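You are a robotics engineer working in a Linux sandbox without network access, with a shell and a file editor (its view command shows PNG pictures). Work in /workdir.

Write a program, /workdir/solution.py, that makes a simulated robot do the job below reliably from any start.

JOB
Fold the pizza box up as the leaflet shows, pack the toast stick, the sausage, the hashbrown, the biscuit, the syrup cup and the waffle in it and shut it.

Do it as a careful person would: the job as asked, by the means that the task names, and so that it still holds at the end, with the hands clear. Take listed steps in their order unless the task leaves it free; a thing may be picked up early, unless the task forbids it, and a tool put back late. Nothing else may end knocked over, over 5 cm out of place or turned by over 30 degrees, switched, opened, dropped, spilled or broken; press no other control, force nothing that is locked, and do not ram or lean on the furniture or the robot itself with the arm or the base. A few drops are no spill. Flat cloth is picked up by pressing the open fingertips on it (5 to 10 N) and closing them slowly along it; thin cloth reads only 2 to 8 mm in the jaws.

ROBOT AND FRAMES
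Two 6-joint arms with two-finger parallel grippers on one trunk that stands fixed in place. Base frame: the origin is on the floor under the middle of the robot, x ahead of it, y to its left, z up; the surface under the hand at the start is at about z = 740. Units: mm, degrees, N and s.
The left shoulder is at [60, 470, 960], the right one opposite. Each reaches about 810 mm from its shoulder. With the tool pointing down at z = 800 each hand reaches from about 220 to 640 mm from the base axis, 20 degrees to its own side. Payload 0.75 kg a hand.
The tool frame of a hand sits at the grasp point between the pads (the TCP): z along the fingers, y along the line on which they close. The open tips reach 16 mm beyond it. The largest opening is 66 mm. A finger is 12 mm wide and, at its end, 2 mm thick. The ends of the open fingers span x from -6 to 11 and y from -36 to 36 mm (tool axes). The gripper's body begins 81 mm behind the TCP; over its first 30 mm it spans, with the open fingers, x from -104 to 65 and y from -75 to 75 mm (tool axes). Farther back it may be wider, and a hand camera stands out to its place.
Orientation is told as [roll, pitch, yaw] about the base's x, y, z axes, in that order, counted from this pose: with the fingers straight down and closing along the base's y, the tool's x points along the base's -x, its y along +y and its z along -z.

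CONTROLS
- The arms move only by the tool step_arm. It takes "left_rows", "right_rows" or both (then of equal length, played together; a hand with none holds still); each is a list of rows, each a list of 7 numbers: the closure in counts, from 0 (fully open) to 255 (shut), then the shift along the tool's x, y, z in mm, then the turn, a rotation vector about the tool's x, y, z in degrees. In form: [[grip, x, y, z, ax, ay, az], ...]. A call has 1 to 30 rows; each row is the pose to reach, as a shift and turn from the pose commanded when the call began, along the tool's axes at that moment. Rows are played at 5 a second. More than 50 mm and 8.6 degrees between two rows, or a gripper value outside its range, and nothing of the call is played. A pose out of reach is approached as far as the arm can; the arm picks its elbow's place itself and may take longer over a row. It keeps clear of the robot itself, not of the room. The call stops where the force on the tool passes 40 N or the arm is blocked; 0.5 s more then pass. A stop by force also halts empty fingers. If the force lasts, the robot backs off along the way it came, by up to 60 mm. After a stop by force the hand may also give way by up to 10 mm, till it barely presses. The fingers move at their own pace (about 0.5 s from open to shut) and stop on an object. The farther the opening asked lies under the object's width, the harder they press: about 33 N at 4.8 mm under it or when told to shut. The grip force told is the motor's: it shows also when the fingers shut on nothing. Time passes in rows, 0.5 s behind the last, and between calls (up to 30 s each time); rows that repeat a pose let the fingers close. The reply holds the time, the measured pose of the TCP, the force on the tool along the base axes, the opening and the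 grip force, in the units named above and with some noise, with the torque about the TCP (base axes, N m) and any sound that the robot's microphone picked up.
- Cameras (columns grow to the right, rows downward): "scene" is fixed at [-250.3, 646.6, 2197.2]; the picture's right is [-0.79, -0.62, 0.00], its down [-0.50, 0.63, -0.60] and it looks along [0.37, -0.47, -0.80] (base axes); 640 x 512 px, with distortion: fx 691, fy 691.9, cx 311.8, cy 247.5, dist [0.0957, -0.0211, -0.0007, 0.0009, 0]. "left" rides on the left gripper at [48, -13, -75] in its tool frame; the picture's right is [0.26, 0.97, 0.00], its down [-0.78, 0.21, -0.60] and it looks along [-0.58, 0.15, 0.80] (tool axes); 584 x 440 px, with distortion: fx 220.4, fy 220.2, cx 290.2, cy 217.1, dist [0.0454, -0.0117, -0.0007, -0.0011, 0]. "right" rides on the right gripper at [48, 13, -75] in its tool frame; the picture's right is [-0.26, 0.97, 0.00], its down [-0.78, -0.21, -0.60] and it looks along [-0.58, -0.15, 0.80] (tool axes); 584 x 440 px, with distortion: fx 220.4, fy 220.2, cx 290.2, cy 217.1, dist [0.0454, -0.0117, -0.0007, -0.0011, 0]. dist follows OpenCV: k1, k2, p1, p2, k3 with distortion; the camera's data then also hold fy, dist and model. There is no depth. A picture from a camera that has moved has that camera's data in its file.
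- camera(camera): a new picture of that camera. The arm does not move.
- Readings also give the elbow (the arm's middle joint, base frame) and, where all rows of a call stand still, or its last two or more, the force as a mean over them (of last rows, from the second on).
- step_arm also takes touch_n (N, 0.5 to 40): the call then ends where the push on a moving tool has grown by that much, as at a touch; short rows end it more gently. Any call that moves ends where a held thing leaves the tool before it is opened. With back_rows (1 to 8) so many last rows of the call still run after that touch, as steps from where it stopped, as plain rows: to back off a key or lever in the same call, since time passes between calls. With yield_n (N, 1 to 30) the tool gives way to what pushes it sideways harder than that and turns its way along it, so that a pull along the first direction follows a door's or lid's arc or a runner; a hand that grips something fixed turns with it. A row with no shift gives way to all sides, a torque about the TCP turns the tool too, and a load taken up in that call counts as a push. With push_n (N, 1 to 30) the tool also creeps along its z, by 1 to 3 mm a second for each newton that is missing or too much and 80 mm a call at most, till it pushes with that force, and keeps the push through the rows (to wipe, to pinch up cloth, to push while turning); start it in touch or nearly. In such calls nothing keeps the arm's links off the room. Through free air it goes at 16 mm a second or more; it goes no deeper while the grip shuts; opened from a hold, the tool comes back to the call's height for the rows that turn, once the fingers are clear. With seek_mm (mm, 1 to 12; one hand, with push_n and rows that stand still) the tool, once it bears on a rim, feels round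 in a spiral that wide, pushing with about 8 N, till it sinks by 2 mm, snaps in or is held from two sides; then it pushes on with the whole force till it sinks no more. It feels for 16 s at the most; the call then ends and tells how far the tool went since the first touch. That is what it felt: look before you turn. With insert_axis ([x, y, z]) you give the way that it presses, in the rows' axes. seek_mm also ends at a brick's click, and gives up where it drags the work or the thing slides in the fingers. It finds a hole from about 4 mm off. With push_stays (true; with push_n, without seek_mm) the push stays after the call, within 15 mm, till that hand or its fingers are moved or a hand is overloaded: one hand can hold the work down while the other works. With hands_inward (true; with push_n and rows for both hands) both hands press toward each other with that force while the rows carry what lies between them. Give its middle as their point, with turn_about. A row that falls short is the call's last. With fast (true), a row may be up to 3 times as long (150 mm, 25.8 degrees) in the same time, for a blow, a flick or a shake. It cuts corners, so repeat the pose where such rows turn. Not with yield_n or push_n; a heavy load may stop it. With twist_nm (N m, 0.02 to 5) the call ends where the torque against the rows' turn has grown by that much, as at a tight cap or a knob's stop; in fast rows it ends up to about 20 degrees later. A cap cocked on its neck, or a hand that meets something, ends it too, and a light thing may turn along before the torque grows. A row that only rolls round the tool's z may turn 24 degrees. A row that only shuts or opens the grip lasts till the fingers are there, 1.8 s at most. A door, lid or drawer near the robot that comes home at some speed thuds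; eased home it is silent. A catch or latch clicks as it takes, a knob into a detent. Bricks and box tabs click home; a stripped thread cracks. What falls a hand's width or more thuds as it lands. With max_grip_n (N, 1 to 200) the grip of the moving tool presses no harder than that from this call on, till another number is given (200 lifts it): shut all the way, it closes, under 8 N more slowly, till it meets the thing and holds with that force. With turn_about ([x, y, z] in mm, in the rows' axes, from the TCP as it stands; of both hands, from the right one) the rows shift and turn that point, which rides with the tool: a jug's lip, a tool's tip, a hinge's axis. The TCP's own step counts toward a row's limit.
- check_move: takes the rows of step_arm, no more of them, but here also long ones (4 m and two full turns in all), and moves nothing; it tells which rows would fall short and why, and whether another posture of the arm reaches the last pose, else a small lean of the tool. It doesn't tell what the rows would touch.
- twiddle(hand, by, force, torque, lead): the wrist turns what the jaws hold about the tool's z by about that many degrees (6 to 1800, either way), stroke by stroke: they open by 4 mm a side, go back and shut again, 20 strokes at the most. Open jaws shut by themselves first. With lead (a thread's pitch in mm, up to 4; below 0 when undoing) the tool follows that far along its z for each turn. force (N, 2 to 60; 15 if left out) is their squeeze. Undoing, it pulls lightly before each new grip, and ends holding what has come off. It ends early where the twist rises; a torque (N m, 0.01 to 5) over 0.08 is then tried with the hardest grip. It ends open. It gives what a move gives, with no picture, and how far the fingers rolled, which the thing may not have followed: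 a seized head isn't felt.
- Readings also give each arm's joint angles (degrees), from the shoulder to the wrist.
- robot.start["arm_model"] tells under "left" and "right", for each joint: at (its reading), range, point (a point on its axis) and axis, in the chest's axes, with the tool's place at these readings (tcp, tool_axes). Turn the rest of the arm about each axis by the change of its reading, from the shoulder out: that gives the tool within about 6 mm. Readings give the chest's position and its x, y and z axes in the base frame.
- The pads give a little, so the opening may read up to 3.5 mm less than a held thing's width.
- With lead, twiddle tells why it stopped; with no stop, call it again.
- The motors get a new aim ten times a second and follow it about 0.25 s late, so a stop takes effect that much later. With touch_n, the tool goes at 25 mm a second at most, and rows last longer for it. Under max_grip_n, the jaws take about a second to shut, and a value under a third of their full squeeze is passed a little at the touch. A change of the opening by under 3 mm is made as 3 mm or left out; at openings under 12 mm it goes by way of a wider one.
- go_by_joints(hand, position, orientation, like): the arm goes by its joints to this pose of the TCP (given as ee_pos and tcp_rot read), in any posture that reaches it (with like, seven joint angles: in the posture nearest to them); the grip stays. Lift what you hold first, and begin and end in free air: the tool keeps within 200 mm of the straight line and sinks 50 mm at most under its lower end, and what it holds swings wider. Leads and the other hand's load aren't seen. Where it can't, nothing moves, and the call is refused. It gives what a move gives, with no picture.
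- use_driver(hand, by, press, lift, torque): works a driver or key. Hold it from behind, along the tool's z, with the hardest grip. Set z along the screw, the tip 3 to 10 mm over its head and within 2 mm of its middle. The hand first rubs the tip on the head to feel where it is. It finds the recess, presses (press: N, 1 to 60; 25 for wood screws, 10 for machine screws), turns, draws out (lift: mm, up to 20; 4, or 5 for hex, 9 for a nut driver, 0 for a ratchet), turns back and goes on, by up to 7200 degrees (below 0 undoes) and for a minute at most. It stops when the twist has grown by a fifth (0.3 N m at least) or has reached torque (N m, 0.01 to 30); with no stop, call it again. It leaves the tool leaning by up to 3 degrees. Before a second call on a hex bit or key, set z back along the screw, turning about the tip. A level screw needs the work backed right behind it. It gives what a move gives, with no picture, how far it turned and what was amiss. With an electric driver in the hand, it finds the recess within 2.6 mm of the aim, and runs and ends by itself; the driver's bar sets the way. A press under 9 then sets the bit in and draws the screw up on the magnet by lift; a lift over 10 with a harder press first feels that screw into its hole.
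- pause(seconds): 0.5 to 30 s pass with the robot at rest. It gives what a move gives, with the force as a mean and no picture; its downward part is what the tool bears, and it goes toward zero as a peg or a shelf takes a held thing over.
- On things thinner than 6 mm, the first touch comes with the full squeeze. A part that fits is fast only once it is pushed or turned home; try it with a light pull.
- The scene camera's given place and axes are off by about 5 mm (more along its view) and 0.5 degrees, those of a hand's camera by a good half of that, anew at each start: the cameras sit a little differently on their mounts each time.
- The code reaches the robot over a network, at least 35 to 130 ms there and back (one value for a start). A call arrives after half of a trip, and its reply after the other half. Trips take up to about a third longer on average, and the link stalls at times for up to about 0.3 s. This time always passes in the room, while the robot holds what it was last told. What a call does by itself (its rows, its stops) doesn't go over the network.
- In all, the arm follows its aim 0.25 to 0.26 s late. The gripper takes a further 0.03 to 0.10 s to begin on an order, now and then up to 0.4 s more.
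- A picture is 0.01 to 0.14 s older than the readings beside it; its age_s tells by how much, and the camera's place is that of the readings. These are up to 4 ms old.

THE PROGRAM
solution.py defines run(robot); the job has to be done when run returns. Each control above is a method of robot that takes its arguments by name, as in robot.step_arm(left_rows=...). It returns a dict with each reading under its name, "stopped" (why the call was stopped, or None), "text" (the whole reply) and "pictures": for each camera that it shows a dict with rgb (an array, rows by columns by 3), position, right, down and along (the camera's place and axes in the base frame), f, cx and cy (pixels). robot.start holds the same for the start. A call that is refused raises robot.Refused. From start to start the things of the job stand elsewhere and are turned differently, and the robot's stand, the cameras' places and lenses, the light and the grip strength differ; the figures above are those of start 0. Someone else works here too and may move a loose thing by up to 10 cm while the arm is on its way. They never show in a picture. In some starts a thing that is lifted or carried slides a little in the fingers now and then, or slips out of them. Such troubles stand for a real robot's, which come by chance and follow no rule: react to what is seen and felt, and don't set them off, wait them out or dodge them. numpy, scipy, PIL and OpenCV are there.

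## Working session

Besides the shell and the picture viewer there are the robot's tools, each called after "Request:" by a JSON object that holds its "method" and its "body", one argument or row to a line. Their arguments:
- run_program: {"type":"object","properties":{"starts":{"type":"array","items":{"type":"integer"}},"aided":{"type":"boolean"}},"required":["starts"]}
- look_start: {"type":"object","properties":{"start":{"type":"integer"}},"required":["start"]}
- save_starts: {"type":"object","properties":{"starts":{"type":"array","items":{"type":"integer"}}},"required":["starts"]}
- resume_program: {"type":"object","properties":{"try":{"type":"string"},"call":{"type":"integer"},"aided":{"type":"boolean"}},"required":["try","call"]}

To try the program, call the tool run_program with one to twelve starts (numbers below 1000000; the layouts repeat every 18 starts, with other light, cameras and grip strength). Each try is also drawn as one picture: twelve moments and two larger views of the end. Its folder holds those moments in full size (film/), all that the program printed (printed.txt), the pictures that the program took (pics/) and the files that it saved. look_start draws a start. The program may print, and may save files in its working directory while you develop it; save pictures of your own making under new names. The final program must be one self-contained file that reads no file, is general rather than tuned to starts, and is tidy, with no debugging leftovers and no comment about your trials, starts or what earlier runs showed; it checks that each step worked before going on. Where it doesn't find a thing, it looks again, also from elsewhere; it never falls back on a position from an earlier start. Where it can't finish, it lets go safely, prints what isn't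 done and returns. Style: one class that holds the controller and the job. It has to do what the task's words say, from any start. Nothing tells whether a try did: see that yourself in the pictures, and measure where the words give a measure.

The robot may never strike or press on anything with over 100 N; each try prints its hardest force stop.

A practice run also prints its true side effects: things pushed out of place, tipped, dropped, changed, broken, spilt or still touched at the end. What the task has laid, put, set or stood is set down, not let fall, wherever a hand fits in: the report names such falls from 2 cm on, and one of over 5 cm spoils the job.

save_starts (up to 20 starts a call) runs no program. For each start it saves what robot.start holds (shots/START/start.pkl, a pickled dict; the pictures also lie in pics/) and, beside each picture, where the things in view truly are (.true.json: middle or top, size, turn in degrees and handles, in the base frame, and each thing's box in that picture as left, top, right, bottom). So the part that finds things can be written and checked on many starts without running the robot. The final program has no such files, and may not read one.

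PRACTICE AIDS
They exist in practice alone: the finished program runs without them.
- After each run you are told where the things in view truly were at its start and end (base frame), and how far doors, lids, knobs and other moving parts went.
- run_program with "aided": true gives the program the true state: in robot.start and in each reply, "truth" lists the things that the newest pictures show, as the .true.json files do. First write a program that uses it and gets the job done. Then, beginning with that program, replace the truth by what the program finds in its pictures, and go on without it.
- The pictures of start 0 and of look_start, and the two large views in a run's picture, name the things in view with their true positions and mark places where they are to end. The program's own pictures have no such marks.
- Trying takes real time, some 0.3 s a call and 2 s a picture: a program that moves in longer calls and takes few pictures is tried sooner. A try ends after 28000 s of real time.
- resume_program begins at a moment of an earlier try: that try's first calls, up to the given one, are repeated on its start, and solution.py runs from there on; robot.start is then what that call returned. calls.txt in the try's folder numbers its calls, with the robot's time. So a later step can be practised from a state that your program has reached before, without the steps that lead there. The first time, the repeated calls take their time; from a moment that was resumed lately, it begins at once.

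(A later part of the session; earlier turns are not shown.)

```bash
cd /workdir; cp -n solution.py backup_v1.py; wc -l solution.py; grep -n "def \|^class " solution.py | head -200
```

```text
2289 solution.py
52:def mirrored(half):
56:def blank_panels():
135:class Failed(Exception):
139:def vec(*values):
143:def unit(v):
147:def turn(rotvec):
152:def turn_of(matrix):
156:def from_rpy(rpy):
160:def to_rpy(matrix):
164:def wrap(angle, period=360.0):
168:def excess(value):
172:def lasting(angle, held=0.0):
177:def links(hand, q):
190:def forward(hand, q):
194:def hull(tip, tool):
198:def arm_balls(hand, q, width):
208:def outline_distance(places, size, corner):
214:def clearance(middles, radii, solids):
222:def symmetry(name):
228:def inverse(hand, tip, tool, like=None):
250:def pixels(picture, points):
261:def in_view(points):
265:def camera_axes(picture):
269:def tinted(rgb, gains):
273:def glazed(tint, wood, glare):
281:def sample(image, where):
285:def edge_ways(image):
291:def depth_map(mask):
297:def on_map(image, places):
301:def family(name):
306:def panel_poses(state):
319:def box_edges():
346:class PizzaBoxJob:
349:    def __init__(self, robot):
385:    def call(self, control, **arguments):
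392:    def read_pose(self, hand):
396:    def read_joints(self, hand):
401:    def joints(self, hand):
405:    def pose(self, hand):
408:    def opening(self, hand="right"):
411:    def holds(self, hand):
415:    def leeway(self, hand, q):
422:    def reaches(self, hand, tip, tool, margin=4.0):
425:    def order(self, hand, tip, tool):
438:    def anchor(self, hand):
442:    def motor_pose(self, hand, q, force, trend):
453:    def play(self, tracks, trend=None):
481:    def send(self, batch):
505:    def between(a, b, share):
508:    def track(self, hand, waypoints, speed, start=None, least=1):
526:    def move(self, hand, *waypoints, speed=35.0):
529:    def settle(self, hand, tolerance=1.2, tries=4):
540:    def strive(self, hand):
546:    def grip(self, hand, width, rows=1):
549:    def strain(self, hand, poses, alone=False, margin=4.0):
565:    def balls(self, hand, q):
570:    def crossing(self, hand, start, goal, height, arch):
588:    def travel(self, hand, tip, tool, width=None, height=TABLE + 110):
608:    def regulate(self, hand, force, most=9.0):
615:    def bear(self, hand, waypoints, force, speed=7.0, rows=14):
625:    def press(self, hand, pose, push):
637:    def shoot(self, name):
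649:    def camera_pose(self, picture, state=None):
660:    def project(self, picture, points, state=None):
664:    def sight_fingers(self, pictures):
678:        def seen(offset, at=points):
698:    def learn_colours(self, pictures):
713:    def calibrate(self, pictures):
730:    def top_view(self, picture, height, corner, size, scale):
739:    def find_blank(self, picture):
761:    def map_table(self, pictures):
792:    def forget(self, where, spread):
797:    def assume(self, name, angle, spread):
803:    def edge_points(self, state, local):
811:    def hidden(self, eye, points, state):
831:    def tints(picture):
836:    def search(self, picture, panels, step):
865:    def silhouette(self, picture, state, panels):
877:    def fit_edges(self, picture, state, prior, panels, widest=24):
888:            def seen(state, at=local):
924:    def observe(self, picture, least=16, wary=3):
942:        def merit(fit):
966:    def at(self, x, y, z):
970:    def way(self, x, y, z):
973:    def local(self, point):
976:    def tool(self, along, closing):
984:    def look(self, camera="right", least=16):
987:    def angle(self, name):
991:    def disturb(self, name, angle):
998:    def park(self, hand, spot=0):
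1002:    def step_aside(self, rank=0):
1012:    def handy(tip):
1017:    def view(self, point, heading):
1024:    def relocate(self):
1043:    def best_place(self, costs, bother):
1055:        def spot(x, y, share=1.0):
1083:    def upright_cost(places, span):
1088:    def crease_cost(self, name, along, spot):
1105:    def make_room(self, *costs):
1117:    def drag(self, goal):
1128:    def shift(self, side, goal):
1132:        def pose(place, height, sense, width):
1158:    def fingertips(self, hand, sense):
1165:    def spanning(pinning, working, down, sense):
1172:    def crease(self, name, along):
1186:    def astride(crease, inset, height, lean, width):
1195:    def inset(self, crease):
1199:    def pin(self, crease, inset):
1209:    def pinned(self, crease, inset, steps, push=PIN, pull=0.0, tighter=0.0, speed=7.0):
1215:    def follow(self, crease, inset):
1221:    def pinch(self, crease, inset, lean, span, length, push):
1231:    def roll(self, crease, inset, leans, length, push):
1241:    def raise_panel(self, name, crease, panel):
1276:    def reaching(inset, angle):
1283:    def flatten(self, name, crease, length, last):
1301:    def stand_up(self, name, along):
1339:    def retreat(self, hand):
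1354:    def withdraw(self, hand):
1363:    def let_go(self):
1377:    def attempt(self, step, *arguments, tries=6):
1391:    def fold_all(self, fold, cost, ways):
1395:        def price(way, spot):
1398:        def fold_easiest():
1408:    def ear_cost(self, _, corner, spot):
1412:    def fold_ear(self, name, corner):
1419:        def pose(sense, heading, width, height=0.0):
1448:    def outside(self, sense, slant, y, z, lean, width):
1455:    def holding_floor(self, height=0.0):
1459:    def front_cost(self, spot):
1469:    def survey_left(self):
1482:    def fold_front(self):
1486:        def arc(radius, angle):
1494:        def cost(sense, slant):
1503:        def outside(y, z, lean, width):
1506:        def fingertip():
1510:        def go(step, inward=0.0, down=0.0, speed=4):
1554:    def lift_front(self, outside):
1558:        def pose(along, angle, width):
1578:    def latch_front(self, outside, fingertip):
1585:        def pushing(y, z):
1588:        def push(foot, outward, down):
1618:    def lid_pose(self, back, lid):
1624:    def back_cost(self, spot):
1636:    def pin_tray(self):
1638:        def pose(sense, place, lean, yaw, height=0.0):
1642:        def cost(way):
1661:    def tuck_ear(self, side):
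1665:        def pose(sense, angle, radius, height=0.0):
1684:    def raise_back(self):
1686:        def pose(s, sense, along, back, lid, width=0.0, height=0.0):
1717:    def lid_angle(self):
1721:    def expect_lid(self, back, lid):
1726:    def pushing(self, closing, yaw, y, z, lean, width=0.0):
1731:    def straddling(rear, along, slope):
1738:    def push_lid(self, speed, **poses):
1746:    def shut_lid(self):
1805:    def solids(self, panels=CREASES, foods=()):
1817:    def ground(self, place):
1825:    def colours(rgb, blur):
1830:    def match(self, name, picture, near, span):
1843:        def likeness(colour, spread):
1868:    def sight(self, name, picture, near, span, least=0.48):
1879:    def find_board(self, picture):
1885:    def sight_closely(self, hand, name, near):
1897:    def sight_tray(self, picture):
1910:    def sight_laid(self, hand, names):
1918:    def survey_foods(self, names):
1939:    def overlook(self, place):
1951:    def holding(name, pose, grip, height=0.0):
1958:    def grips(self, hand, name, pose, spare):
1965:        def cost(grip):
1977:    def core(name, pose):
1982:    def stopovers(self, name):
2000:    def slot(self, name):
2003:    def in_the_way(self, name, others):
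2008:    def berth(self, name, laid):
2016:    def plan_transfer(self, name, waiting):
2019:        def grips(pose, spare):
2022:        def best(takes, puts, goal):
2040:    def next_transfer(self, names):
2052:    def pick_up(self, plan):
2077:    def carry(self, hand, pose, name, grip):
2094:    def transfer(self, plan, laid):
2123:    def packed(self, name, slack):
2131:    def pack(self):
2135:        def waiting():
2138:        def pack_next():
2157:    def get_ready(self):
2173:    def survey_right(self):
2184:    def fold_sides(self):
2195:    def measure_sides(self):
2208:    def fold_ears(self):
2212:    def fold_front_wall(self):
2217:    def close_front(self):
2237:    def fold_wings(self):
2242:    def fold_back(self):
2256:    def shut(self):
2266:    def run(self):
2288:def run(robot):
```

```bash
cd /workdir; cat v/lib.py; ls shots | head -30; nproc
```

```text
import glob,pickle,sys,json,types
exec(''.join(open(f).read()+'\n' for f in sorted(glob.glob('/workdir/src/[a-x]_*.py'))))
np.set_printoptions(suppress=True, precision=2, linewidth=200)
def job_of(start):
    return PizzaBoxJob(types.SimpleNamespace(start=start))
def shot(run, k=0):
    f=sorted(glob.glob(f'/workdir/runs/{run}/shot*.pkl'))[k] if isinstance(k,int) else f'/workdir/runs/{run}/shot{k}.pkl'
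    pic,state,cov,shift,truth,calls=pickle.load(open(f,'rb'))
    j=job_of({}); j.state,j.covariance,j.camera_shift=state,cov,shift
    return j,pic,truth
def truth_of(k):
    d=json.load(open(glob.glob(f'/workdir/shots/{k}/pics/*scene.true.json')[0]))
    return {t['name']:t for t in (d if isinstance(d,list) else d['things'])}
0
1
10
11
12
13
14
15
16
17
2
3
354
4
5
6
7
8
9
2
```

```bash
cd /workdir; sed -n 660,1042p solution.py
```

```text
    def project(self, picture, points, state=None):
        place, axes = self.camera_pose(picture, state)
        return pixels(picture, (points - place) @ axes)

    def sight_fingers(self, pictures):
        """Finds how a hand's camera sits, from the edges of the open fingers in its pictures."""
        lines = []
        for s in (-1, 1):
            lines += [((2.5, 33 * s, 0), (-3.5, 33 * s, 0), Z), ((-5.6, 33 * s, -4.7), (-9.6, 33 * s, -57.7), -X),
                      ((6.05, 37.6 * s, -4.7), (10.9, 46.9 * s, -27.7), Y * s)]
        points = np.concatenate([np.linspace(a, b, 8) for a, b, _ in lines])
        ways = np.repeat([unit(vec(*b) - vec(*a)) for a, b, _ in lines], 8, 0)
        outs = np.repeat([out for _, _, out in lines], 8, 0)
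        first = pictures[0]
        red = np.mean([cv2.GaussianBlur(p["rgb"][..., 0].astype(np.float32), (0, 0), 0.7) for p in pictures], 0)
        place, axes = first["mount"]
        shift = vec(0, 0, -1.7)

        def seen(offset, at=points):
            return pixels(first, (at - place - offset) @ axes)

        for span in (18, 10, 5, 3):
            spot = seen(shift)
            normal = unit(seen(shift, points + ways) - spot)[:, ::-1] * [-1, 1]
            normal *= np.sign(((seen(shift, points + outs) - spot) * normal).sum(1))[:, None]
            steps = np.arange(-span - 2, span + 2.01, 0.25)
            line = sample(red, spot[:, None] + steps[:, None] * normal[:, None])
            rise = (line[:, 12:-4] - line[:, 4:-12]) / (line[:, :-16] + 30)
            found = rise.max(1) > 0.25
            target = spot + steps[8:-8][rise.argmax(1), None] * normal
            for _ in range(5):
                miss = ((target - seen(shift)) * normal).sum(1)
                slope = np.stack([((seen(shift + d) - seen(shift)) * normal).sum(1) for d in np.eye(3)], 1)
                weight = found / (1 + (miss / max(0.5, span / 5)) ** 2)
                shift = shift + np.linalg.solve(slope.T @ (slope * weight[:, None]) + np.eye(3) / 50,
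                                                slope.T @ (weight * miss) - shift / 50)
        self.camera_shift[first["name"]] = shift

    def learn_colours(self, pictures):
        """Balances a camera's white on the card, in these pictures too, and notes the colour of the table's wood."""
        name = pictures[0]["name"]
        card = np.concatenate([p["rgb"][self.silhouette(p, self.state, PANELS) > 0] for p in pictures]).astype(float)
        card = card[(card.min(1) > 70) & (card.max(1) < 250) & (card[:, 0] < 1.6 * card[:, 2])]
        if len(card) < 500:
            raise Failed(f"the {name} camera doesn't see the box")
        gains = CARD_COLOUR * np.median(card[:, 1:2] / card, 0)
        self.gains[name] = self.gains.get(name, 1) * gains
        for picture in pictures:
            picture["rgb"] = tinted(picture["rgb"], gains)
        colours = np.array([self.colours(picture["rgb"], 1.5) for picture in pictures])
        wooden = (colours[..., 0] > 0.25) & (colours[..., 1] > 0.3) & (colours[..., 2] > np.log(50))
        self.wood[name] = np.median(colours[wooden], 0)

    def calibrate(self, pictures):
        """Learns how a hand and its camera sit, from views of the box."""
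        self.sight_fingers(pictures)
        self.learn_colours(pictures)
        name, before = pictures[0]["name"], (self.state, self.covariance)
        for first in range(len(pictures)):
            self.state, self.covariance = map(np.copy, before)
            good = 0
            for picture in pictures[first:] + pictures[:first]:
                with suppress(Failed):
                    self.observe(picture)
                    good += 1
            if good >= 4 - (first > 2):
                return self.surveyed.add(name)
        self.state, self.covariance = before
        raise Failed(f"the {name} hand's camera doesn't see the box")

    def top_view(self, picture, height, corner, size, scale):
        """The picture as seen from straight above at that height; rows run along x, columns along y."""
        x, y = np.meshgrid(*(corner[i] + np.arange(0, size[i], scale) for i in (0, 1)), indexing="ij")
        place, axes = self.camera_pose(picture)
        points = (np.stack([x, y, np.full_like(x, height)], -1) - place) @ axes
        spot = pixels(picture, points).astype(np.float32)
        spot[np.hypot(points[..., 0], points[..., 1]) > 1.8 * points[..., 2]] = -9
        return cv2.remap(picture["rgb"], spot[..., 0], spot[..., 1], cv2.INTER_LINEAR)

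    def find_blank(self, picture):
        """The best match of the flat blank anywhere on the table: its score and the box's pose."""
        corner, scale, half = vec(-250, -1150), 5.0, 72
        view = self.top_view(picture, TABLE + CARD, corner, (1400, 2100), scale).astype(np.float32)
        warmth = np.log((view[..., 0] + 8) / (view[..., 2] + 8))
        card = ((warmth < 0.42) & (view[..., 2] > 85)).astype(np.float32)
        wood = ((warmth > 0.55) & (view[..., 0] > 60)).astype(np.float32)
        middle = vec(0, -90, 0)
        best = (-1,)
        for yaw in range(-180, 180, 3):
            shape = np.zeros((2 * half + 1,) * 2, np.uint8)
            for *_, outline in PANELS.values():
                points = (np.c_[outline, np.zeros(len(outline))] - middle) @ turn(Z * yaw).T / scale + half
                cv2.fillPoly(shape, [np.round(points[:, 1::-1]).astype(np.int32)], 1)
            rim = cv2.dilate(shape, np.ones((7, 7))) - shape
            score = cv2.matchTemplate(card - wood, np.float32(shape / shape.sum() - 0.5 * rim / rim.sum()),
                                      cv2.TM_CCORR) / 1.5
            row, column = np.unravel_index(score.argmax(), score.shape)
            best = max(best, (score.max(), yaw, row, column))
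        score, yaw, row, column = best
        return score, vec(*corner + (vec(row, column) + half) * scale - (turn(Z * yaw) @ middle)[:2], yaw)

    def map_table(self, pictures):
        """Maps how far each place lies from the table's rim and from the things that stand on it."""
        shape = tuple(int(size / MAP_STEP) for size in MAP_SIZE)
        places = np.dstack([*np.indices(shape) * MAP_STEP + MAP_CORNER[:, None, None], np.full(shape, TABLE)])
        blank, unseen = np.zeros(shape, np.uint8), np.ones(shape, bool)
        for *_, outline in PANELS.values():
            corners = np.array([self.at(x, y, 0)[:2] for x, y in outline])
            cv2.fillPoly(blank, [np.int32((corners - MAP_CORNER)[:, ::-1] / MAP_STEP + 0.5)], 1)
        around = cv2.dilate(blank, np.ones((21, 21))) > blank
        table = cv2.dilate(blank, np.ones((5, 5)))
        for picture in pictures:
            view = self.top_view(picture, TABLE, MAP_CORNER, MAP_SIZE, MAP_STEP)
            red, green, blue = cv2.split(cv2.GaussianBlur(view.astype(np.float32), (0, 0), 0.7) + 8)
            hue, warmth = np.log(red / green), np.log(red / blue)
            usual = around & (warmth > PALE)
            light = np.log(red / np.median(red[usual]))  # glare makes wood paler, but also lighter
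            table |= ((warmth > PALE) & (warmth + 2 * excess(light) > 0.65 * np.median(warmth[usual])) & (light > -0.5)
                      & (np.abs(hue - np.median(hue[usual])) < 0.17 + excess(light) / 3))
            eye, (middles, radii) = self.camera_pose(picture)[0], picture["arms"]
            aside = ((middles - eye) ** 2).sum(1) - (unit(places - eye) @ (middles - eye).T) ** 2
            unseen &= (aside < (radii + 20) ** 2).any(-1) | (cv2.erode(view.max(-1), np.ones((5, 5))) == 0)
        parts = cv2.connectedComponents(cv2.morphologyEx(table, cv2.MORPH_OPEN, np.ones((7, 7))))[1]
        table = parts == np.median(parts[blank > 0])
        free = table | unseen & (depth_map(table) > -70)
        free[:int(np.median(table[:, blank.any(0)].argmax(0))) + 6] = True
        _, things, sizes, _ = cv2.connectedComponentsWithStats(np.uint8(~free))
        free |= sizes[things, cv2.CC_STAT_AREA] * MAP_STEP ** 2 < 60 ** 2  # specks of glare
        board = self.things["board"]
        free &= outline_distance((places - board[:3]) @ turn(Z * board[3]), THINGS["board"].size, 0) > 0
        self.room, self.support = depth_map(free), depth_map(table)

    def forget(self, where, spread):
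        """Widens the doubt about a part of the state."""
        index = np.atleast_1d(np.arange(STATE_SIZE)[where])
        self.covariance[index, index] += np.square(spread)

    def assume(self, name, angle, spread):
        """Takes a fold to be at an angle, whatever was thought of it."""
        self.covariance[FOLD[name], :] = self.covariance[:, FOLD[name]] = 0
        self.state[FOLD[name]] = angle
        self.forget(FOLD[name], spread)

    def edge_points(self, state, local):
        poses = panel_poses(state)
        points = np.zeros_like(local)
        for name, (rotation, shift) in poses.items():
            mine = EDGE_PANEL == name
            points[mine] = local[mine] @ rotation.T + shift
        return points

    def hidden(self, eye, points, state):
        """Which of the box's edge points don't show: on a flat crease, or behind a food or another panel."""
        covered = (EDGE_FOLD >= 0) & (state[EDGE_FOLD] < 60)
        for name, pose in self.things.items():
            if name in PACKING:
                size, corner = THINGS[name][:2]
                for height in (pose[2] + 3, pose[2] + size[2]):
                    share = (height - eye[2]) / (points[:, 2] - eye[2])
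                    hit = (eye + (points - eye) * share[:, None] - pose[:3]) @ turn(Z * pose[3])
                    covered |= (share > 0) & (share < 1.05) & (outline_distance(hit, size, corner) < 8)
        for name, (rotation, shift) in panel_poses(state).items():
            a, b = (eye - shift) @ rotation - Z * CARD / 2, (points - shift) @ rotation - Z * CARD / 2
            crosses = (a[2] * b[:, 2] < 0) & (np.abs(b[:, 2]) > CARD / 2 + 0.5) & (EDGE_PANEL != name)
            outline = np.float32(PANELS[name][3])
            for i in np.flatnonzero(crosses & ~covered):
                hit = a + (b[i] - a) * a[2] / (a[2] - b[i, 2])
                covered[i] = cv2.pointPolygonTest(outline, (hit[0], hit[1]), True) > -3
        return covered

    @staticmethod
    def tints(picture):
        """The picture's blue, in which card is bright, and its warmth, in which wood is."""
        rgb = cv2.GaussianBlur(picture["rgb"].astype(np.float32), (0, 0), 0.7)
        return rgb[..., 2], np.log((rgb[..., 0] + 8) / (rgb[..., 2] + 8))

    def search(self, picture, panels, step):
        """The state with the box moved, by some steps of that many mm, to where its outline best parts card from wood."""
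        blue, warmth = self.tints(picture)
        card, wood = (warmth < PALE) & (blue > 55), warmth > WARM
        eye, axes = self.camera_pose(picture)
        points = self.edge_points(self.state, EDGE_PLACE + Z * CARD / 2)
        out = self.edge_points(self.state, EDGE_PLACE + Z * CARD / 2 + EDGE_OUT) - points
        pick = np.flatnonzero(~self.hidden(eye, points, self.state) & np.isin(EDGE_PANEL, panels))[::2]
        ray = unit(points - eye)
        out = unit(out - ray * (out * ray).sum(1, keepdims=True))
        margin = (0.7 * step + 2 * np.linalg.norm(points - eye, axis=1) / picture["f"])[:, None]
        steps = np.arange(-10, 11)
        shifts = np.stack(np.meshgrid(steps, steps, [0]), -1).reshape(-1, 1, 3)
        middle, best = self.at(0, 0, 0), (-np.inf,)
        for yaw in np.arange(-8, 9) * 0.35 * step:
            spots = []
            for side in (-1, 1):
                moved = ((points + side * margin * out)[pick] - middle) @ turn(Z * yaw).T + middle + shifts * step
                ahead = (moved - eye) @ axes
                spot = np.round(pixels(picture, ahead)).astype(int)
                inside = np.all((spot >= 0) & (spot < card.shape[::-1]), -1) & in_view(ahead)
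                spots.append((spot[..., 1] * inside, spot[..., 0] * inside))
            score = ((card[spots[0]] & wood[spots[1]]).sum(1) - 0.5 * (wood[spots[0]] & inside).sum(1)
                     - 0.5 * np.linalg.norm(shifts[:, 0], axis=1) - 1.5 * abs(yaw) / step)
            best = max(best, (score.max(), *shifts[score.argmax(), 0, :2] * step, yaw))
        state = self.state.copy()
        state[BOX] += best[1:]
        return state

    def silhouette(self, picture, state, panels):
        """The part of the picture that these panels cover, less a narrow rim."""
        eye, axes = self.camera_pose(picture, state)
        poses, mask = panel_poses(state), np.zeros(picture["rgb"].shape[:2], np.uint8)
        for name in panels:
            corners, (rotation, shift) = np.array(PANELS[name][3]), poses[name]
            rim = np.concatenate(np.linspace(corners, np.roll(corners, -1, 0), 12, axis=1))
            ahead = (rim @ rotation[:, :2].T + shift - eye) @ axes
            if in_view(ahead).sum() > 2:
                cv2.fillPoly(mask, [np.int32(pixels(picture, ahead[in_view(ahead)]) + 0.5)], 1)
        return np.float32(cv2.erode(mask, np.ones((5, 5))))

    def fit_edges(self, picture, state, prior, panels, widest=24):
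        """Fits the state, from a guess, to the cut edges of these panels that lie within so many pixels."""
        blue, warmth = self.tints(picture)
        trust = np.linalg.inv(self.covariance)
        loose = np.diag(self.covariance) > 1e-4
        for limit in np.minimum((24, 14, 8, 5, 3, 3), widest):
            eye, axes = self.camera_pose(picture, state)
            floor = self.edge_points(state, EDGE_PLACE)
            up = self.edge_points(state, EDGE_PLACE + Z) - floor
            local = EDGE_PLACE + np.outer(((eye - floor) * up).sum(1) > 0, Z * CARD)

            def seen(state, at=local):
                return self.project(picture, self.edge_points(state, at), state)

            spot = seen(state)
            normal = unit(seen(state, local + EDGE_WAY) - spot)[:, ::-1] * [-1, 1]
            normal *= np.sign(((seen(state, local + EDGE_OUT) - spot) * normal).sum(1))[:, None]
            slope = np.zeros((len(spot), STATE_SIZE))
            slope[:, loose] = np.stack([((seen(state + d) - spot) * normal).sum(1) / 0.01
                                        for d in np.eye(STATE_SIZE)[loose] * 0.01], 1)
            points = self.edge_points(state, local)
            visible = (np.isin(EDGE_PANEL, panels) & in_view((points - eye) @ axes) & ~self.hidden(eye, points, state)
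                       & np.all((spot > 4) & (spot < vec(*blue.shape[::-1]) - 5), 1))
            doubt = np.sqrt(np.einsum("ij,jk,ik->i", slope, self.covariance, slope))
            span = np.minimum(limit, 3 + 3 * doubt)[:, None]
            steps = np.arange(-limit - 4, limit + 4.01, 0.5)
            where = spot[:, None] + steps[:, None] * normal[:, None]
            b, w = sample(blue, where), sample(warmth, where)
            steps = steps[8:-8]
            fall = b[:, 6:-10] - b[:, 10:-6]
            card_ends = (w[:, 2:-14] < PALE) & (b[:, 2:-14] > 55) & (np.maximum(w[:, 13:-3], w[:, 16:]) > w[:, 2:-14] + 0.25)
            score = fall * card_ends * (np.abs(steps) <= span) * (1 - 0.3 * (steps / span) ** 2)
            k, i = score[:, 1:-1].argmax(1) + 1, np.arange(len(spot))
            before, peak, after = fall[i, k - 1], fall[i, k], fall[i, k + 1]
            usable = visible & (score[i, k] > 12) & (peak >= before) & (peak >= after)
            miss = steps[k] + 0.25 * (before - after) / np.minimum(before - 2 * peak + after, -1e-6)
            step = np.zeros(STATE_SIZE)
            for round_ in range(6):
                noise = max(0.5, limit / (3 + 1.5 * round_))
                weight = usable * 0.2 / noise ** 2 / (1 + ((miss - slope @ step) / noise) ** 2) ** 2
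                posterior = np.linalg.inv(slope.T @ (slope * weight[:, None]) + trust)
                step = posterior @ (slope.T @ (weight * miss) - trust @ (state - prior))
            state = state + step
        wooden = (w > np.interp(b, [35, 55], [0.66, WARM])) & (b > 15)  # card in shade is rather warm too
        wrong = visible & wooden[:, :6].all(1) & (sample(self.silhouette(picture, state, panels), where[:, 2]) > 0.5)
        return Fit(state, (posterior + posterior.T) / 2, (usable & (np.abs(miss - slope @ step) < 1.2)).sum(), wrong.sum())

    def observe(self, picture, least=16, wary=3):
        """Corrects the state by a picture of the box, trying several guesses where the doubt is wide. The foods
        in the box go along. The least number of edge points must fit, and `wary` more for each that lies on wood."""
        self.state[WOBBLE] = 0
        self.covariance[WOBBLE, :] = self.covariance[:, WOBBLE] = 0
        self.forget(WOBBLE, [0.7, 0.7, 0.7, 0.2, 0.2, 0.2])
        for index in FOLD.values():  # a standing panel may have crept
            if self.state[index] > 20 and self.covariance[index, index] > FIXED:
                self.covariance[index, index] = max(self.covariance[index, index], 5)
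        doubt = np.sqrt(np.diag(self.covariance))
        unsure = [name for name in CREASES if doubt[FOLD[name]] > 10]
        panels = [name for name in PANELS if not any(name in family(other) for other in unsure)]
        guesses = [self.state] + [self.search(picture, panels, step)
                                  for step, spread in ((3.5, 1), (11.0, 10)) if doubt[BOX][2] > spread]
        wrist = np.eye(STATE_SIZE)[JOINTS.get(picture["name"], slice(0))][3:] * doubt
        if wrist.max(initial=0) > 2:
            guesses += [self.state + 1.6 * vec(*signs) @ wrist for signs in product((-1, 0, 1), repeat=3) if sum(signs) % 2]

        def merit(fit):
            change = fit.state - self.state
            return (fit.right * (0.88 if np.linalg.norm(change[BOX][:2]) > 22 else 1) - fit.wrong
                    - SURPRISE * change @ np.linalg.solve(self.covariance, change))

        best = known = max([self.fit_edges(picture, guess, self.state, panels) for guess in guesses]
                           + [self.fit_edges(picture, self.state, self.state, panels, 6)], key=merit)
        for name in unsure:
            panels += [name] + [other for other in family(name) if other not in unsure]
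            folds, angles = (LID, LID_POSES) if name == "lid" else ([FOLD[name]], [[0], [35], [65], [90]])
            guesses = np.tile([best.state, self.state], (len(angles) + 1, 1, 1))
            guesses[1:, :, folds] = np.array(angles)[:, None]
            best = max((self.fit_edges(picture, guess, prior, panels) for guess, prior in guesses), key=merit)
        for fit in (best, known):
            if fit.right >= least + wary * fit.wrong:
                inside = {name: (self.local(pose[:3]), pose[3] - self.state[BOX][2])
                          for name, pose in self.things.items() if name in PACKING and pose[2] == TABLE + CARD}
                self.state, self.covariance = fit.state, fit.covariance
                self.things.update({name: vec(*self.at(*place), yaw + self.state[BOX][2]) for name, (place, yaw) in inside.items()})
                return
        raise Failed("the box isn't where it was")

    # ------------------------------------------------------------------ the box's frame

    def at(self, x, y, z):
        """A point of the box's frame in the base frame."""
        return turn(Z * self.state[BOX][2]) @ vec(x, y, z) + vec(*self.state[BOX][:2], TABLE)

    def way(self, x, y, z):
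        return turn(Z * self.state[BOX][2]) @ vec(x, y, z)

    def local(self, point):
        return (point - self.at(0, 0, 0)) @ turn(Z * self.state[BOX][2])

    def tool(self, along, closing):
        """Tool axes with the fingers along one direction of the box's frame, closing along another."""
        z = unit(self.way(*along))
        x = unit(np.cross(self.way(*closing), z))
        return np.array([x, np.cross(z, x), z]).T

    # ------------------------------------------------------------------ finding the box and moving it

    def look(self, camera="right", least=16):
        self.observe(self.shoot(camera), least)

    def angle(self, name):
        """A fold's angle; 0 while it is in doubt."""
        return self.state[FOLD[name]] * (self.covariance[FOLD[name], FOLD[name]] < 7 ** 2)

    def disturb(self, name, angle):
        """Notes that a panel is being worked on, and should end at about that angle."""
        self.assume(name, angle, 11)
        self.forget(BOX, [5, 5, 2])
        for other in CREASES:
            self.forget(FOLD[other], 3 * (self.state[FOLD[other]] > 20) * (name in family(other)))

    def park(self, hand, spot=0):
        if np.linalg.norm(self.pose(hand)[0] - PARKING[hand][spot]) > 30:
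            self.travel(hand, PARKING[hand][spot], DOWN, OPEN)

    def step_aside(self, rank=0):
        """Parks the hands where their arms hide least of the box from the scene camera, or at the next best places."""
        rays = unit(self.edge_points(self.state, EDGE_PLACE)[::6] - self.eye)
        for hand in HANDS:
            arms = [arm_balls(hand, inverse(hand, place, DOWN), OPEN) for place in PARKING[hand]]
            hidden = [(np.linalg.norm(np.cross(middles[:, None] - self.eye, rays), axis=-1) < radii[:, None] + 15).any(0).mean()
                      for middles, radii in arms]
            self.park(hand, np.argsort(hidden + 0.1 * np.arange(len(arms)))[rank % len(arms)])

    @staticmethod
    def handy(tip):
        """The nearest place to this one at which the upright right hand can hover."""
        radial = (tip - SHOULDER["right"]) * [1, 1, 0]
        return tip + X * excess(BEAM + 115 - tip[0]) - unit(radial) * excess(np.linalg.norm(radial) - 520)

    def view(self, point, heading):
        """Brings the right hand near a point of the box's frame, with its camera turned about that way."""
        tip = self.handy(self.at(*point))
        tools = (turn(Z * (self.state[BOX][2] + heading + extra)) @ DOWN for extra in (0, 20, -20, 40, -40))
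        tool = next((tool for tool in tools if self.reaches("right", tip, tool, 6)), DOWN)
        self.travel("right", tip, tool, OPEN)

    def relocate(self):
        """Finds the box anew; the right hand's camera has the first look while the lid lies flat. Where no picture
        shows much of the box, less will do."""
        flat, pictures = self.state[FOLD["back"]] < 15, {}
        self.park("left")
        self.forget(BOX, [40, 40, 12])
        for rank in (None, 0, 1, 2) if flat else (0, 1, None, 2):
            if rank is None:
                self.view((10, -80, 210 if flat else 260), 0)
            else:
                self.step_aside(rank)
            pictures[rank] = self.shoot("right" if rank is None else "scene")
            with suppress(Failed):
                return self.observe(pictures[rank], 55 if rank is None else 90)
        for least, rank in product((55, 36), (None, 0, 1, 2)):
            with suppress(Failed):
                return self.observe(pictures[rank], least)
        raise Failed("the box can't be found")
```

```bash
cd /workdir; sed -n 1363,1617p solution.py; sed -n 2155,2289p solution.py; sed -n 1,134p solution.py | grep -n "TRAY" 
```

```text
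    def let_go(self):
        """Frees both hands from whatever they hold or touch. A hand that is blocked tries again after the other."""
        free = {hand for hand in HANDS if np.linalg.norm(self.pose(hand)[0] - PARKING[hand], axis=1).min() < 30}
        for hand in ("right", "left") * 2:
            tip, tool = self.pose(hand)
            self.trim[hand] = np.zeros(6)
            if hand not in free:
                with suppress(Failed, self.robot.Refused):
                    if hand == "right" and tip[2] < TABLE + 65 and abs(tool[2, 1]) > 0.25:
                        self.retreat(hand)
                    else:
                        self.withdraw(hand)
                    free.add(hand)

    def attempt(self, step, *arguments, tries=6):
        """Does a step; where it goes wrong, lets go, finds the box anew and tries again."""
        self.failed_at = []
        for count in range(tries):
            try:
                if count:
                    self.relocate()
                return step(*arguments)
            except (Failed, self.robot.Refused):
                self.let_go()
                self.failed_at.append(self.state[BOX][:2].copy())
                if count == tries - 1:
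                    raise

    def fold_all(self, fold, cost, ways):
        """Folds some panels, the easiest first; a way is a panel's name and where to work on it."""
        tries = dict.fromkeys(ways, 0)

        def price(way, spot):
            return cost(*way, spot) + 12 * tries[way]

        def fold_easiest():
            way = list(tries)[self.make_room(*[partial(price, way) for way in tries])]
            tries[way] += 1
            fold(*way)
            return way[0]

        while tries:
            done = self.attempt(fold_easiest, tries=9)
            tries = {way: count for way, count in tries.items() if way[0] != done}

    def ear_cost(self, _, corner, spot):
        pin = spot(corner[0] * 76, corner[1] * 60)
        return self.upright_cost(pin, 140) + 5 * excess(40 - on_map(self.support, pin))

    def fold_ear(self, name, corner):
        """One fingertip pins the floor near the corner while the hand turns and shuts the ear against it.

        The other fingertip leads its finger: a push at the ear's top would lean the wall in and run the ear aground.
        """
        s, e = corner

        def pose(sense, heading, width, height=0.0):
            cos, sin = np.cos(np.radians(heading)), np.sin(np.radians(heading))
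            pinning = self.at(s * 79, e * 63, CARD + height)
            lead = np.interp(heading, [-20, 25, 60], [0.24, 0, -0.33]) * self.way(-s * cos, -e * sin, 0)
            return self.spanning(pinning, pinning + unit(self.way(-s * sin, e * cos, 0.07)) * width, lead - Z, sense)

        sweep = ((-53, OPEN), (-22, 61), (-3, 55), (19, 39), (37, 23), (51, 11), (63, CARD + 2))
        pose = partial(pose, min((1, -1), key=lambda sense: self.strain("right", [pose(sense, *step) for step in sweep])))
        self.travel("right", *pose(*sweep[0], 62))
        self.settle("right", tries=2)
        self.move("right", pose(*sweep[0], 8), speed=14)
        self.press("right", pose(*sweep[0]), PIN + 1)
        self.disturb(name, 85)
        self.state[FOLD[PANELS[name][0]]], yaw = 77, self.state[BOX][2]
        self.squared.discard(PANELS[name][0])
        self.squeeze = 20.0
        self.bear("right", [pose(*step) for step in sweep[1:]], -Z * PIN)
        self.bear("right", [pose(*sweep[-1])] * 3, -Z * 6)
        self.call("pause", seconds=HOLD)
        self.squeeze = 8.0
        self.bear("right", [pose(48, 30), pose(30, OPEN)], -Z * 8, speed=9)
        self.move("right", pose(30, OPEN, 10), pose(30, OPEN, 70), speed=25)
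        self.relocate()
        if self.state[FOLD[name]] < 50 or abs(self.state[BOX][2] - yaw) > 8:
            raise Failed(f"the {name} isn't folded in")
        self.assume(name, 85, 4)

    # ------------------------------------------------------------------ the front wall

    def outside(self, sense, slant, y, z, lean, width):
        """The left hand's pose with its outer fingertip there, leaning out over the front wall and along it."""
        axes = turn(self.way(-lean, 0, 0)) @ turn(self.way(0, -slant, 0))
        across, along = axes @ self.way(0, 1, 0), axes @ -Z
        return (self.at(0, y, z) - across * width / 2,
                np.array([np.cross(across * sense, along), across * sense, along]).T, width)

    def holding_floor(self, height=0.0):
        """The right hand's pose with both fingertips on the back of the floor."""
        return self.at(0, -62, CARD + 1.5 + height), self.tool((0, 0.4, -1), (-1, 0, 0)), 56.0

    def front_cost(self, spot):
        """The cost of working on the front wall with the left hand, while the right one holds the floor."""
        wall = spot(0, 101.5)
        ahead, toward = spot(0, 102.5) - wall, SHOULDER["left"][:2] - wall
        reach = np.linalg.norm(toward, axis=1)
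        bearing = np.degrees(np.arctan2(ahead[:, 0] * toward[:, 1] - ahead[:, 1] * toward[:, 0], (ahead * toward).sum(1)))
        return (0.4 * excess(reach - 540) + 2 * excess(reach - 690) + 6 * excess(reach - 715) + 1.2 * excess(np.abs(bearing - 35) - 8)
                + 2 * excess(BEAM + 105 - np.minimum(wall[:, 0], spot(0, -100)[:, 0] + 10))
                + 3 * excess(15 - on_map(self.room, spot(0, 175))) + 3 * excess(25 - on_map(self.support, spot(0, 165))))

    def survey_left(self):
        """Learns how the left hand and its camera sit, from views of the box's front."""
        toward = (self.at(0, 100, 0) - SHOULDER["left"]) * [1, 1, 0]
        out, pictures = unit(toward), []
        for back, side, lean, yaw, height in ((150, 0, 10, 0, 170), (110, 50, 30, 60, 160), (110, -10, 30, -60, 160),
                                              (50, 20, 38, -90, 150), (50, 20, 38, 90, 150)):
            radial = out * min(np.linalg.norm(toward) - back, 555 + 3.3 * lean) + np.cross(Z, out) * side
            tip = SHOULDER["left"] + unit(radial + X * excess(BEAM + 75 - radial[0])) * np.linalg.norm(radial)
            tool = turn(np.cross(out, Z) * lean) @ turn(Z * (np.degrees(np.arctan2(out[1], out[0])) + yaw)) @ DOWN
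            self.travel("left", vec(max(tip[0], BEAM + 115), tip[1], TABLE + height), tool, height=0)
            pictures.append(self.shoot("left"))
        self.calibrate(pictures)

    def fold_front(self):
        """The left hand raises the front wall and bends the inner wall over the ears, while the right one holds the floor."""
        raised = int(self.state[FOLD["front"]] > 35)

        def arc(radius, angle):
            a = np.radians(angle)
            return 101.5 + radius * np.cos(a), 1.5 + radius * np.sin(a), np.interp(angle, [15, 85], [33 + 21 * raised, 54]), OPEN

        rise = [arc(*place) for place in ((49, 16), (48, 32), (47, 46), (45, 60), (44, 72), (43, 82), (42, 88))][raised:]
        way_in = [(y, z, *rise[0][2:]) for y, z in (
            ((185, 70), (165, 48)) if raised else ((200, 85), (190, 36), (176, 17), (165, 8)))]

        def cost(sense, slant):
            steps = way_in + [(158, 1, 33, OPEN), (140, 72, 33, 0)] * (not raised) + rise + [(103, 40, 52, 20), (150, 80, 50, 50)]
            return (self.strain("left", [self.outside(sense, slant, *step) for step in steps], margin=1.5)
                    + abs(slant) / 2 + excess(BEAM + 105 + 1.7 * slant - self.at(0, 100, 0)[0]) / 2)

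        sense, slant = min(product((1, -1), range(-16, 25, 4)), key=lambda way: cost(*way))
        if cost(sense, slant) == np.inf:
            raise Failed("the left hand can't reach the front wall")

        def outside(y, z, lean, width):
            return self.outside(sense, slant, y, z + self.table_felt, lean, width)

        def fingertip():
            """The outer fingertip's y and z."""
            return self.local(self.fingertips("left", sense)[1])[1:] - [0, self.table_felt]

        def go(step, inward=0.0, down=0.0, speed=4):
            self.state[BOX][:2] = (self.pose("right")[0] - held)[:2]
            self.move("left", (*outside(*step), self.way(0, -inward, -down)), speed=speed)

        self.travel("left", *outside(*way_in[0]))
        with suppress(Failed):
            self.look("left")
        self.travel("right", *self.holding_floor(12))
        self.settle("right")
        self.press("right", self.holding_floor(), 18)
        held = self.pose("right")[0] - self.at(0, 0, 0)
        if self.state[FOLD["front"]] < 14:
            self.lift_front(outside)
        self.move("left", outside(*way_in[1]), speed=10)
        self.settle("left")
        if not raised:
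            self.move("left", *[outside(*step) for step in way_in[2:]], speed=6)
            self.press("left", outside(158, 1.2, 33, OPEN), 7)
            if np.abs(fingertip() - [158, 1.2]).max() > 11:
                raise Failed("the left hand doesn't get under the front wall")
            self.table_felt += fingertip()[1] - 1.2
        self.assume("front", 46, 11)
        for step in rise:
            go(step)
            self.strive("left")
        self.effort["left"][:] = 0
        for y in range(101, 84, -3):
            go((y, *rise[-1][1:]), 5)
            resistance = vec(*self.reading["left_contact_force"]) @ self.way(0, 1, 0)
            if resistance > 5.5:
                break
        else:
            raise Failed("the front wall isn't up")
        for name, angle in (("front", 52), ("top", 20), ("inner", 66)):
            self.assume(name, angle, 9)
        wall = fingertip()[0] + min(0.4 * (resistance - 5), 3)
        self.squeeze, down = 15.0, 0.0
        for width in (OPEN, 54, 45, 37, 30, 24, 20):
            go((wall, 41, 52, width), 3, down, speed=2)
            down = np.clip(down + 0.7 * (fingertip()[1] - 41) + 1.5, 0, 12)
        if self.opening("left") > 34 or abs(fingertip()[0] - wall) > 9:
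            raise Failed("the inner wall doesn't bend over")
        self.latch_front(outside, fingertip)

    def lift_front(self, outside):
        """Lifts the front wall by a light grip on the inner wall, so that a gap for a fingertip stays under it."""
        rotation, shift = panel_poses(self.state)["inner"]

        def pose(along, angle, width):
            """With the tip that far up the inner wall, and the front wall at that angle."""
            arm = self.local(rotation @ vec(0, 161.4 + along, CARD / 2) + shift) - vec(0, 101.5, CARD / 2)
            arm = turn(X * excess(angle - self.state[FOLD["front"]])) @ arm * (1 + angle / 800)
            _, y, z = vec(0, 101.5, CARD / 2) + arm + turn(X * -33) @ Y * width / 2
            return outside(y, z, 33, width)

        self.move("left", pose(72, 0, 38), speed=12)
        self.settle("left")
        self.move("left", pose(30, 0, 38), speed=7)
        self.squeeze = 5.0
        self.grip("left", 0, rows=6)
        if not 0.8 < self.opening("left") < 12:
            raise Failed("the inner wall isn't between the fingers")
        self.move("left", *[pose(30, angle, 0) for angle in range(6, 43, 6)], speed=5)
        self.call("pause", seconds=8)
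        self.move("left", pose(30, 32, 0), pose(30, 22, 0), pose(30, 20, 30), speed=5)
        self.squeeze = 200.0
        self.assume("front", 18, 7)

    def latch_front(self, outside, fingertip):
        """The right hand pushes the inner wall's foot to the slots; the left one presses it down till its tabs click.

        The left hand holds the wall near its top: a hold lower down would tip the box over.
        """
        wall = fingertip()[0]

        def pushing(y, z):
            return self.pushing(-X, 0, fingertip()[0] - 103 + y, z, 42, 44.0)

        def push(foot, outward, down):
            self.play({"right": self.track("right", [(*pushing(*foot), self.way(0, outward, -outward / 3))], 4, least=3),
                       "left": self.track("left", [(*outside(wall, 41, 52, 20), self.way(0, -3 - outward, -down))], 4, least=3)})

        self.move("left", (*outside(wall, 41, 52, 20), self.way(0, -3, -11)))
        self.move("right", self.holding_floor(4), speed=3)
        self.move("right", self.holding_floor(70), pushing(56, 84), speed=14)
        self.settle("right", tries=2)
        for foot, outward in (((58, 58), 0), ((60, 40), 1), ((68, 30), 3), ((77, 23), 5), ((85, 19), 7), ((93, 17), 7)):
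            push(foot, outward, 10)
        self.squeeze = 200.0
        for outward in (7, 10, 13):
            for down in range(12, 46, 3):
                push((93, 17), outward, down)
                if self.clicks or np.linalg.norm(self.reading["left_contact_force"]) > 31:
                    break
            self.call("pause", seconds=3 if self.clicks else HOLD)
            push((93, 17), outward, 8)
            if self.clicks:
                break
        push((78, 22), 0, 4)
        self.move("right", pushing(26, 62), speed=14)
        y, z = fingertip()
        self.move("left", outside(y + 2, z, 52, 29), outside(y + 5, z, 52, 45), speed=1.5)
        self.move("left", outside(150, 80, 50, 50), speed=12)
        if not self.clicks:
            raise Failed("the front wall's tabs aren't in their slots")

    # ------------------------------------------------------------------ the lid

    # ------------------------------------------------------------------ the job

    def get_ready(self):
        """Finds the blank and the board and maps the table, from pictures with the arms in three places."""
        for hand in HANDS:
            self.anchor(hand)
        pictures = [self.shoot("scene")]
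        self.eye = pictures[0]["position"]
        for spots in ((0, 1), (0, 0)):
            self.play({hand: self.track(hand, [(PARKING[hand][spot], DOWN)], 45) for hand, spot in zip(HANDS, spots)})
            pictures.append(self.shoot("scene"))
        _, self.state[BOX], best = max(((*self.find_blank(picture), picture) for picture in pictures), key=lambda found: found[0])
        self.forget(BOX, [15, 15, 3])
        self.learn_colours(pictures)
        self.observe(best)
        self.find_board(pictures[-1])
        self.map_table(pictures)

    def survey_right(self):
        """Learns how the right hand and its camera sit, from views of the blank."""
        pictures = []
        for (x, y, z), along, yaw in (((-20, -300, 130), (0, 0, -1), 10), ((-20, -200, 130), (0, -0.3, -1), 80),
                                      ((-50, -60, 130), (0.3, 0, -1), 0), ((0, -60, 130), (0, 0.3, -1), -70),
                                      ((-90, -120, 70), (0, 0, -1), 90)):
            tip = self.at(x, y, z)
            self.travel("right", tip + X * excess(BEAM + 110 - tip[0]), self.tool(along, turn(Z * yaw) @ Y), height=0)
            pictures.append(self.shoot("right"))
        self.calibrate(pictures)

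    def fold_sides(self):
        """Stands the side walls up. One that leans out would lift its ear into the inner wall's way, so it is bent again."""
        sides = list(SIDES)
        for least in (78, 75, 72, 68):
            self.fold_all(self.stand_up, self.crease_cost, list(product(sides, (-60, 0, 65))))
            self.attempt(self.measure_sides, tries=2)
            sides = [side for side in SIDES if self.state[FOLD[side]] < least]
            if not sides:
                return
        raise Failed(f"the {sides[0]} side wall leans out")

    def measure_sides(self):
        """Looks afresh at each side wall's angle, from over the other one."""
        self.relocate()
        for side, s in SIDES.items():
            angle = self.state[FOLD[side]]
            self.view((10 * s, -80, 210), 90 - 90 * s)
            self.assume(side, angle, 11)
            self.forget(BOX, [5, 5, 2])
            with suppress(Failed):
                self.look(least=55)
            if self.covariance[FOLD[side], FOLD[side]] > 4 ** 2:
                self.assume(side, angle, 2)

    def fold_ears(self):
        self.fold_all(self.fold_ear, self.ear_cost, [
            (f"{side} {end} ear", (s, e)) for side, s in SIDES.items() for end, e in (("front", 1), ("back", -1))])

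    def fold_front_wall(self):
        self.fold_all(self.stand_up, self.crease_cost, [("inner", 0)])
        self.attempt(self.close_front, tries=9)
        self.attempt(self.relocate, tries=2)

    def close_front(self):
        for side, s in SIDES.items():
            if side not in self.squared:
                self.make_room(lambda spot: self.upright_cost(spot(s * 99, -30), 90))
            if side not in self.squared:
                self.shift(side, self.state[BOX].copy())
                self.relocate()
        self.make_room(self.front_cost)
        self.park("right")
        if "left" not in self.surveyed:
            self.survey_left()
        try:
            self.fold_front()
        except Failed:
            if not self.clicks:
                raise
            self.let_go()
        for name, angle in TRAY.items():
            self.assume(name, angle, FIXED)

    def fold_wings(self):
        self.fold_all(self.stand_up, self.crease_cost,
                      [(side + " wing", along) for side in SIDES for along in (-225, -265, -305)])
        self.fold_all(self.stand_up, self.crease_cost, [("flap", 0)])

    def fold_back(self):
        self.make_room(self.back_cost)
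        self.travel("right", self.at(0, -200, 150 + 130 * (self.lid_angle() > 15)), self.tool(-Z, Y))
        pinning = self.pin_tray()
        if self.lid_angle() < 15:
            for side in SIDES:
                self.tuck_ear(side)
        self.raise_back()
        self.move("left", pinning(8), speed=4)
        self.move("left", pinning(75), speed=20)
        self.relocate()
        if self.lid_angle() < 35:
            raise Failed("the lid doesn't stay up")

    def shut(self):
        self.park("right")
        self.shut_lid()
        self.park("left")
        self.view((0, -225, 120), 105)  # from low behind, a lid that gapes shows against the table
        self.look(least=40)
        self.park("right")
        if self.lid_angle() < 172 or self.covariance[np.ix_(LID, LID)].sum() > 4 ** 2:
            raise Failed("the lid doesn't stay shut")

    def run(self):
        """Does the steps in turn; where one can't be done, says what is left."""
        steps = [("finding the blank", self.get_ready),
                 ("looking at the blank", partial(self.attempt, self.survey_right, tries=2)),
                 ("folding the side walls", self.fold_sides),
                 ("folding the ears", self.fold_ears),
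                 ("folding the front wall", self.fold_front_wall),
                 ("folding the wings and the flap", self.fold_wings),
                 ("raising the back wall and the lid", partial(self.attempt, self.fold_back, tries=6)),
                 ("packing the foods", self.pack),
                 ("shutting the lid", partial(self.attempt, self.shut, tries=4))]
        for count, (_, step) in enumerate(steps):
            try:
                step()
            except Exception as trouble:
                with suppress(Failed, self.robot.Refused):
                    self.let_go()
                print(f"Stopped because {trouble}. Not done: " + ", ".join(name for name, _ in steps[count:]) + ".")
                return
        print("The box is folded, packed and shut.")


def run(robot):
    PizzaBoxJob(robot).run()
98:TRAY = {"front": 90, "top": 83, "inner": 97, "near": 89, "far": 89, "near front ear": 90, "far front ear": 90}
```

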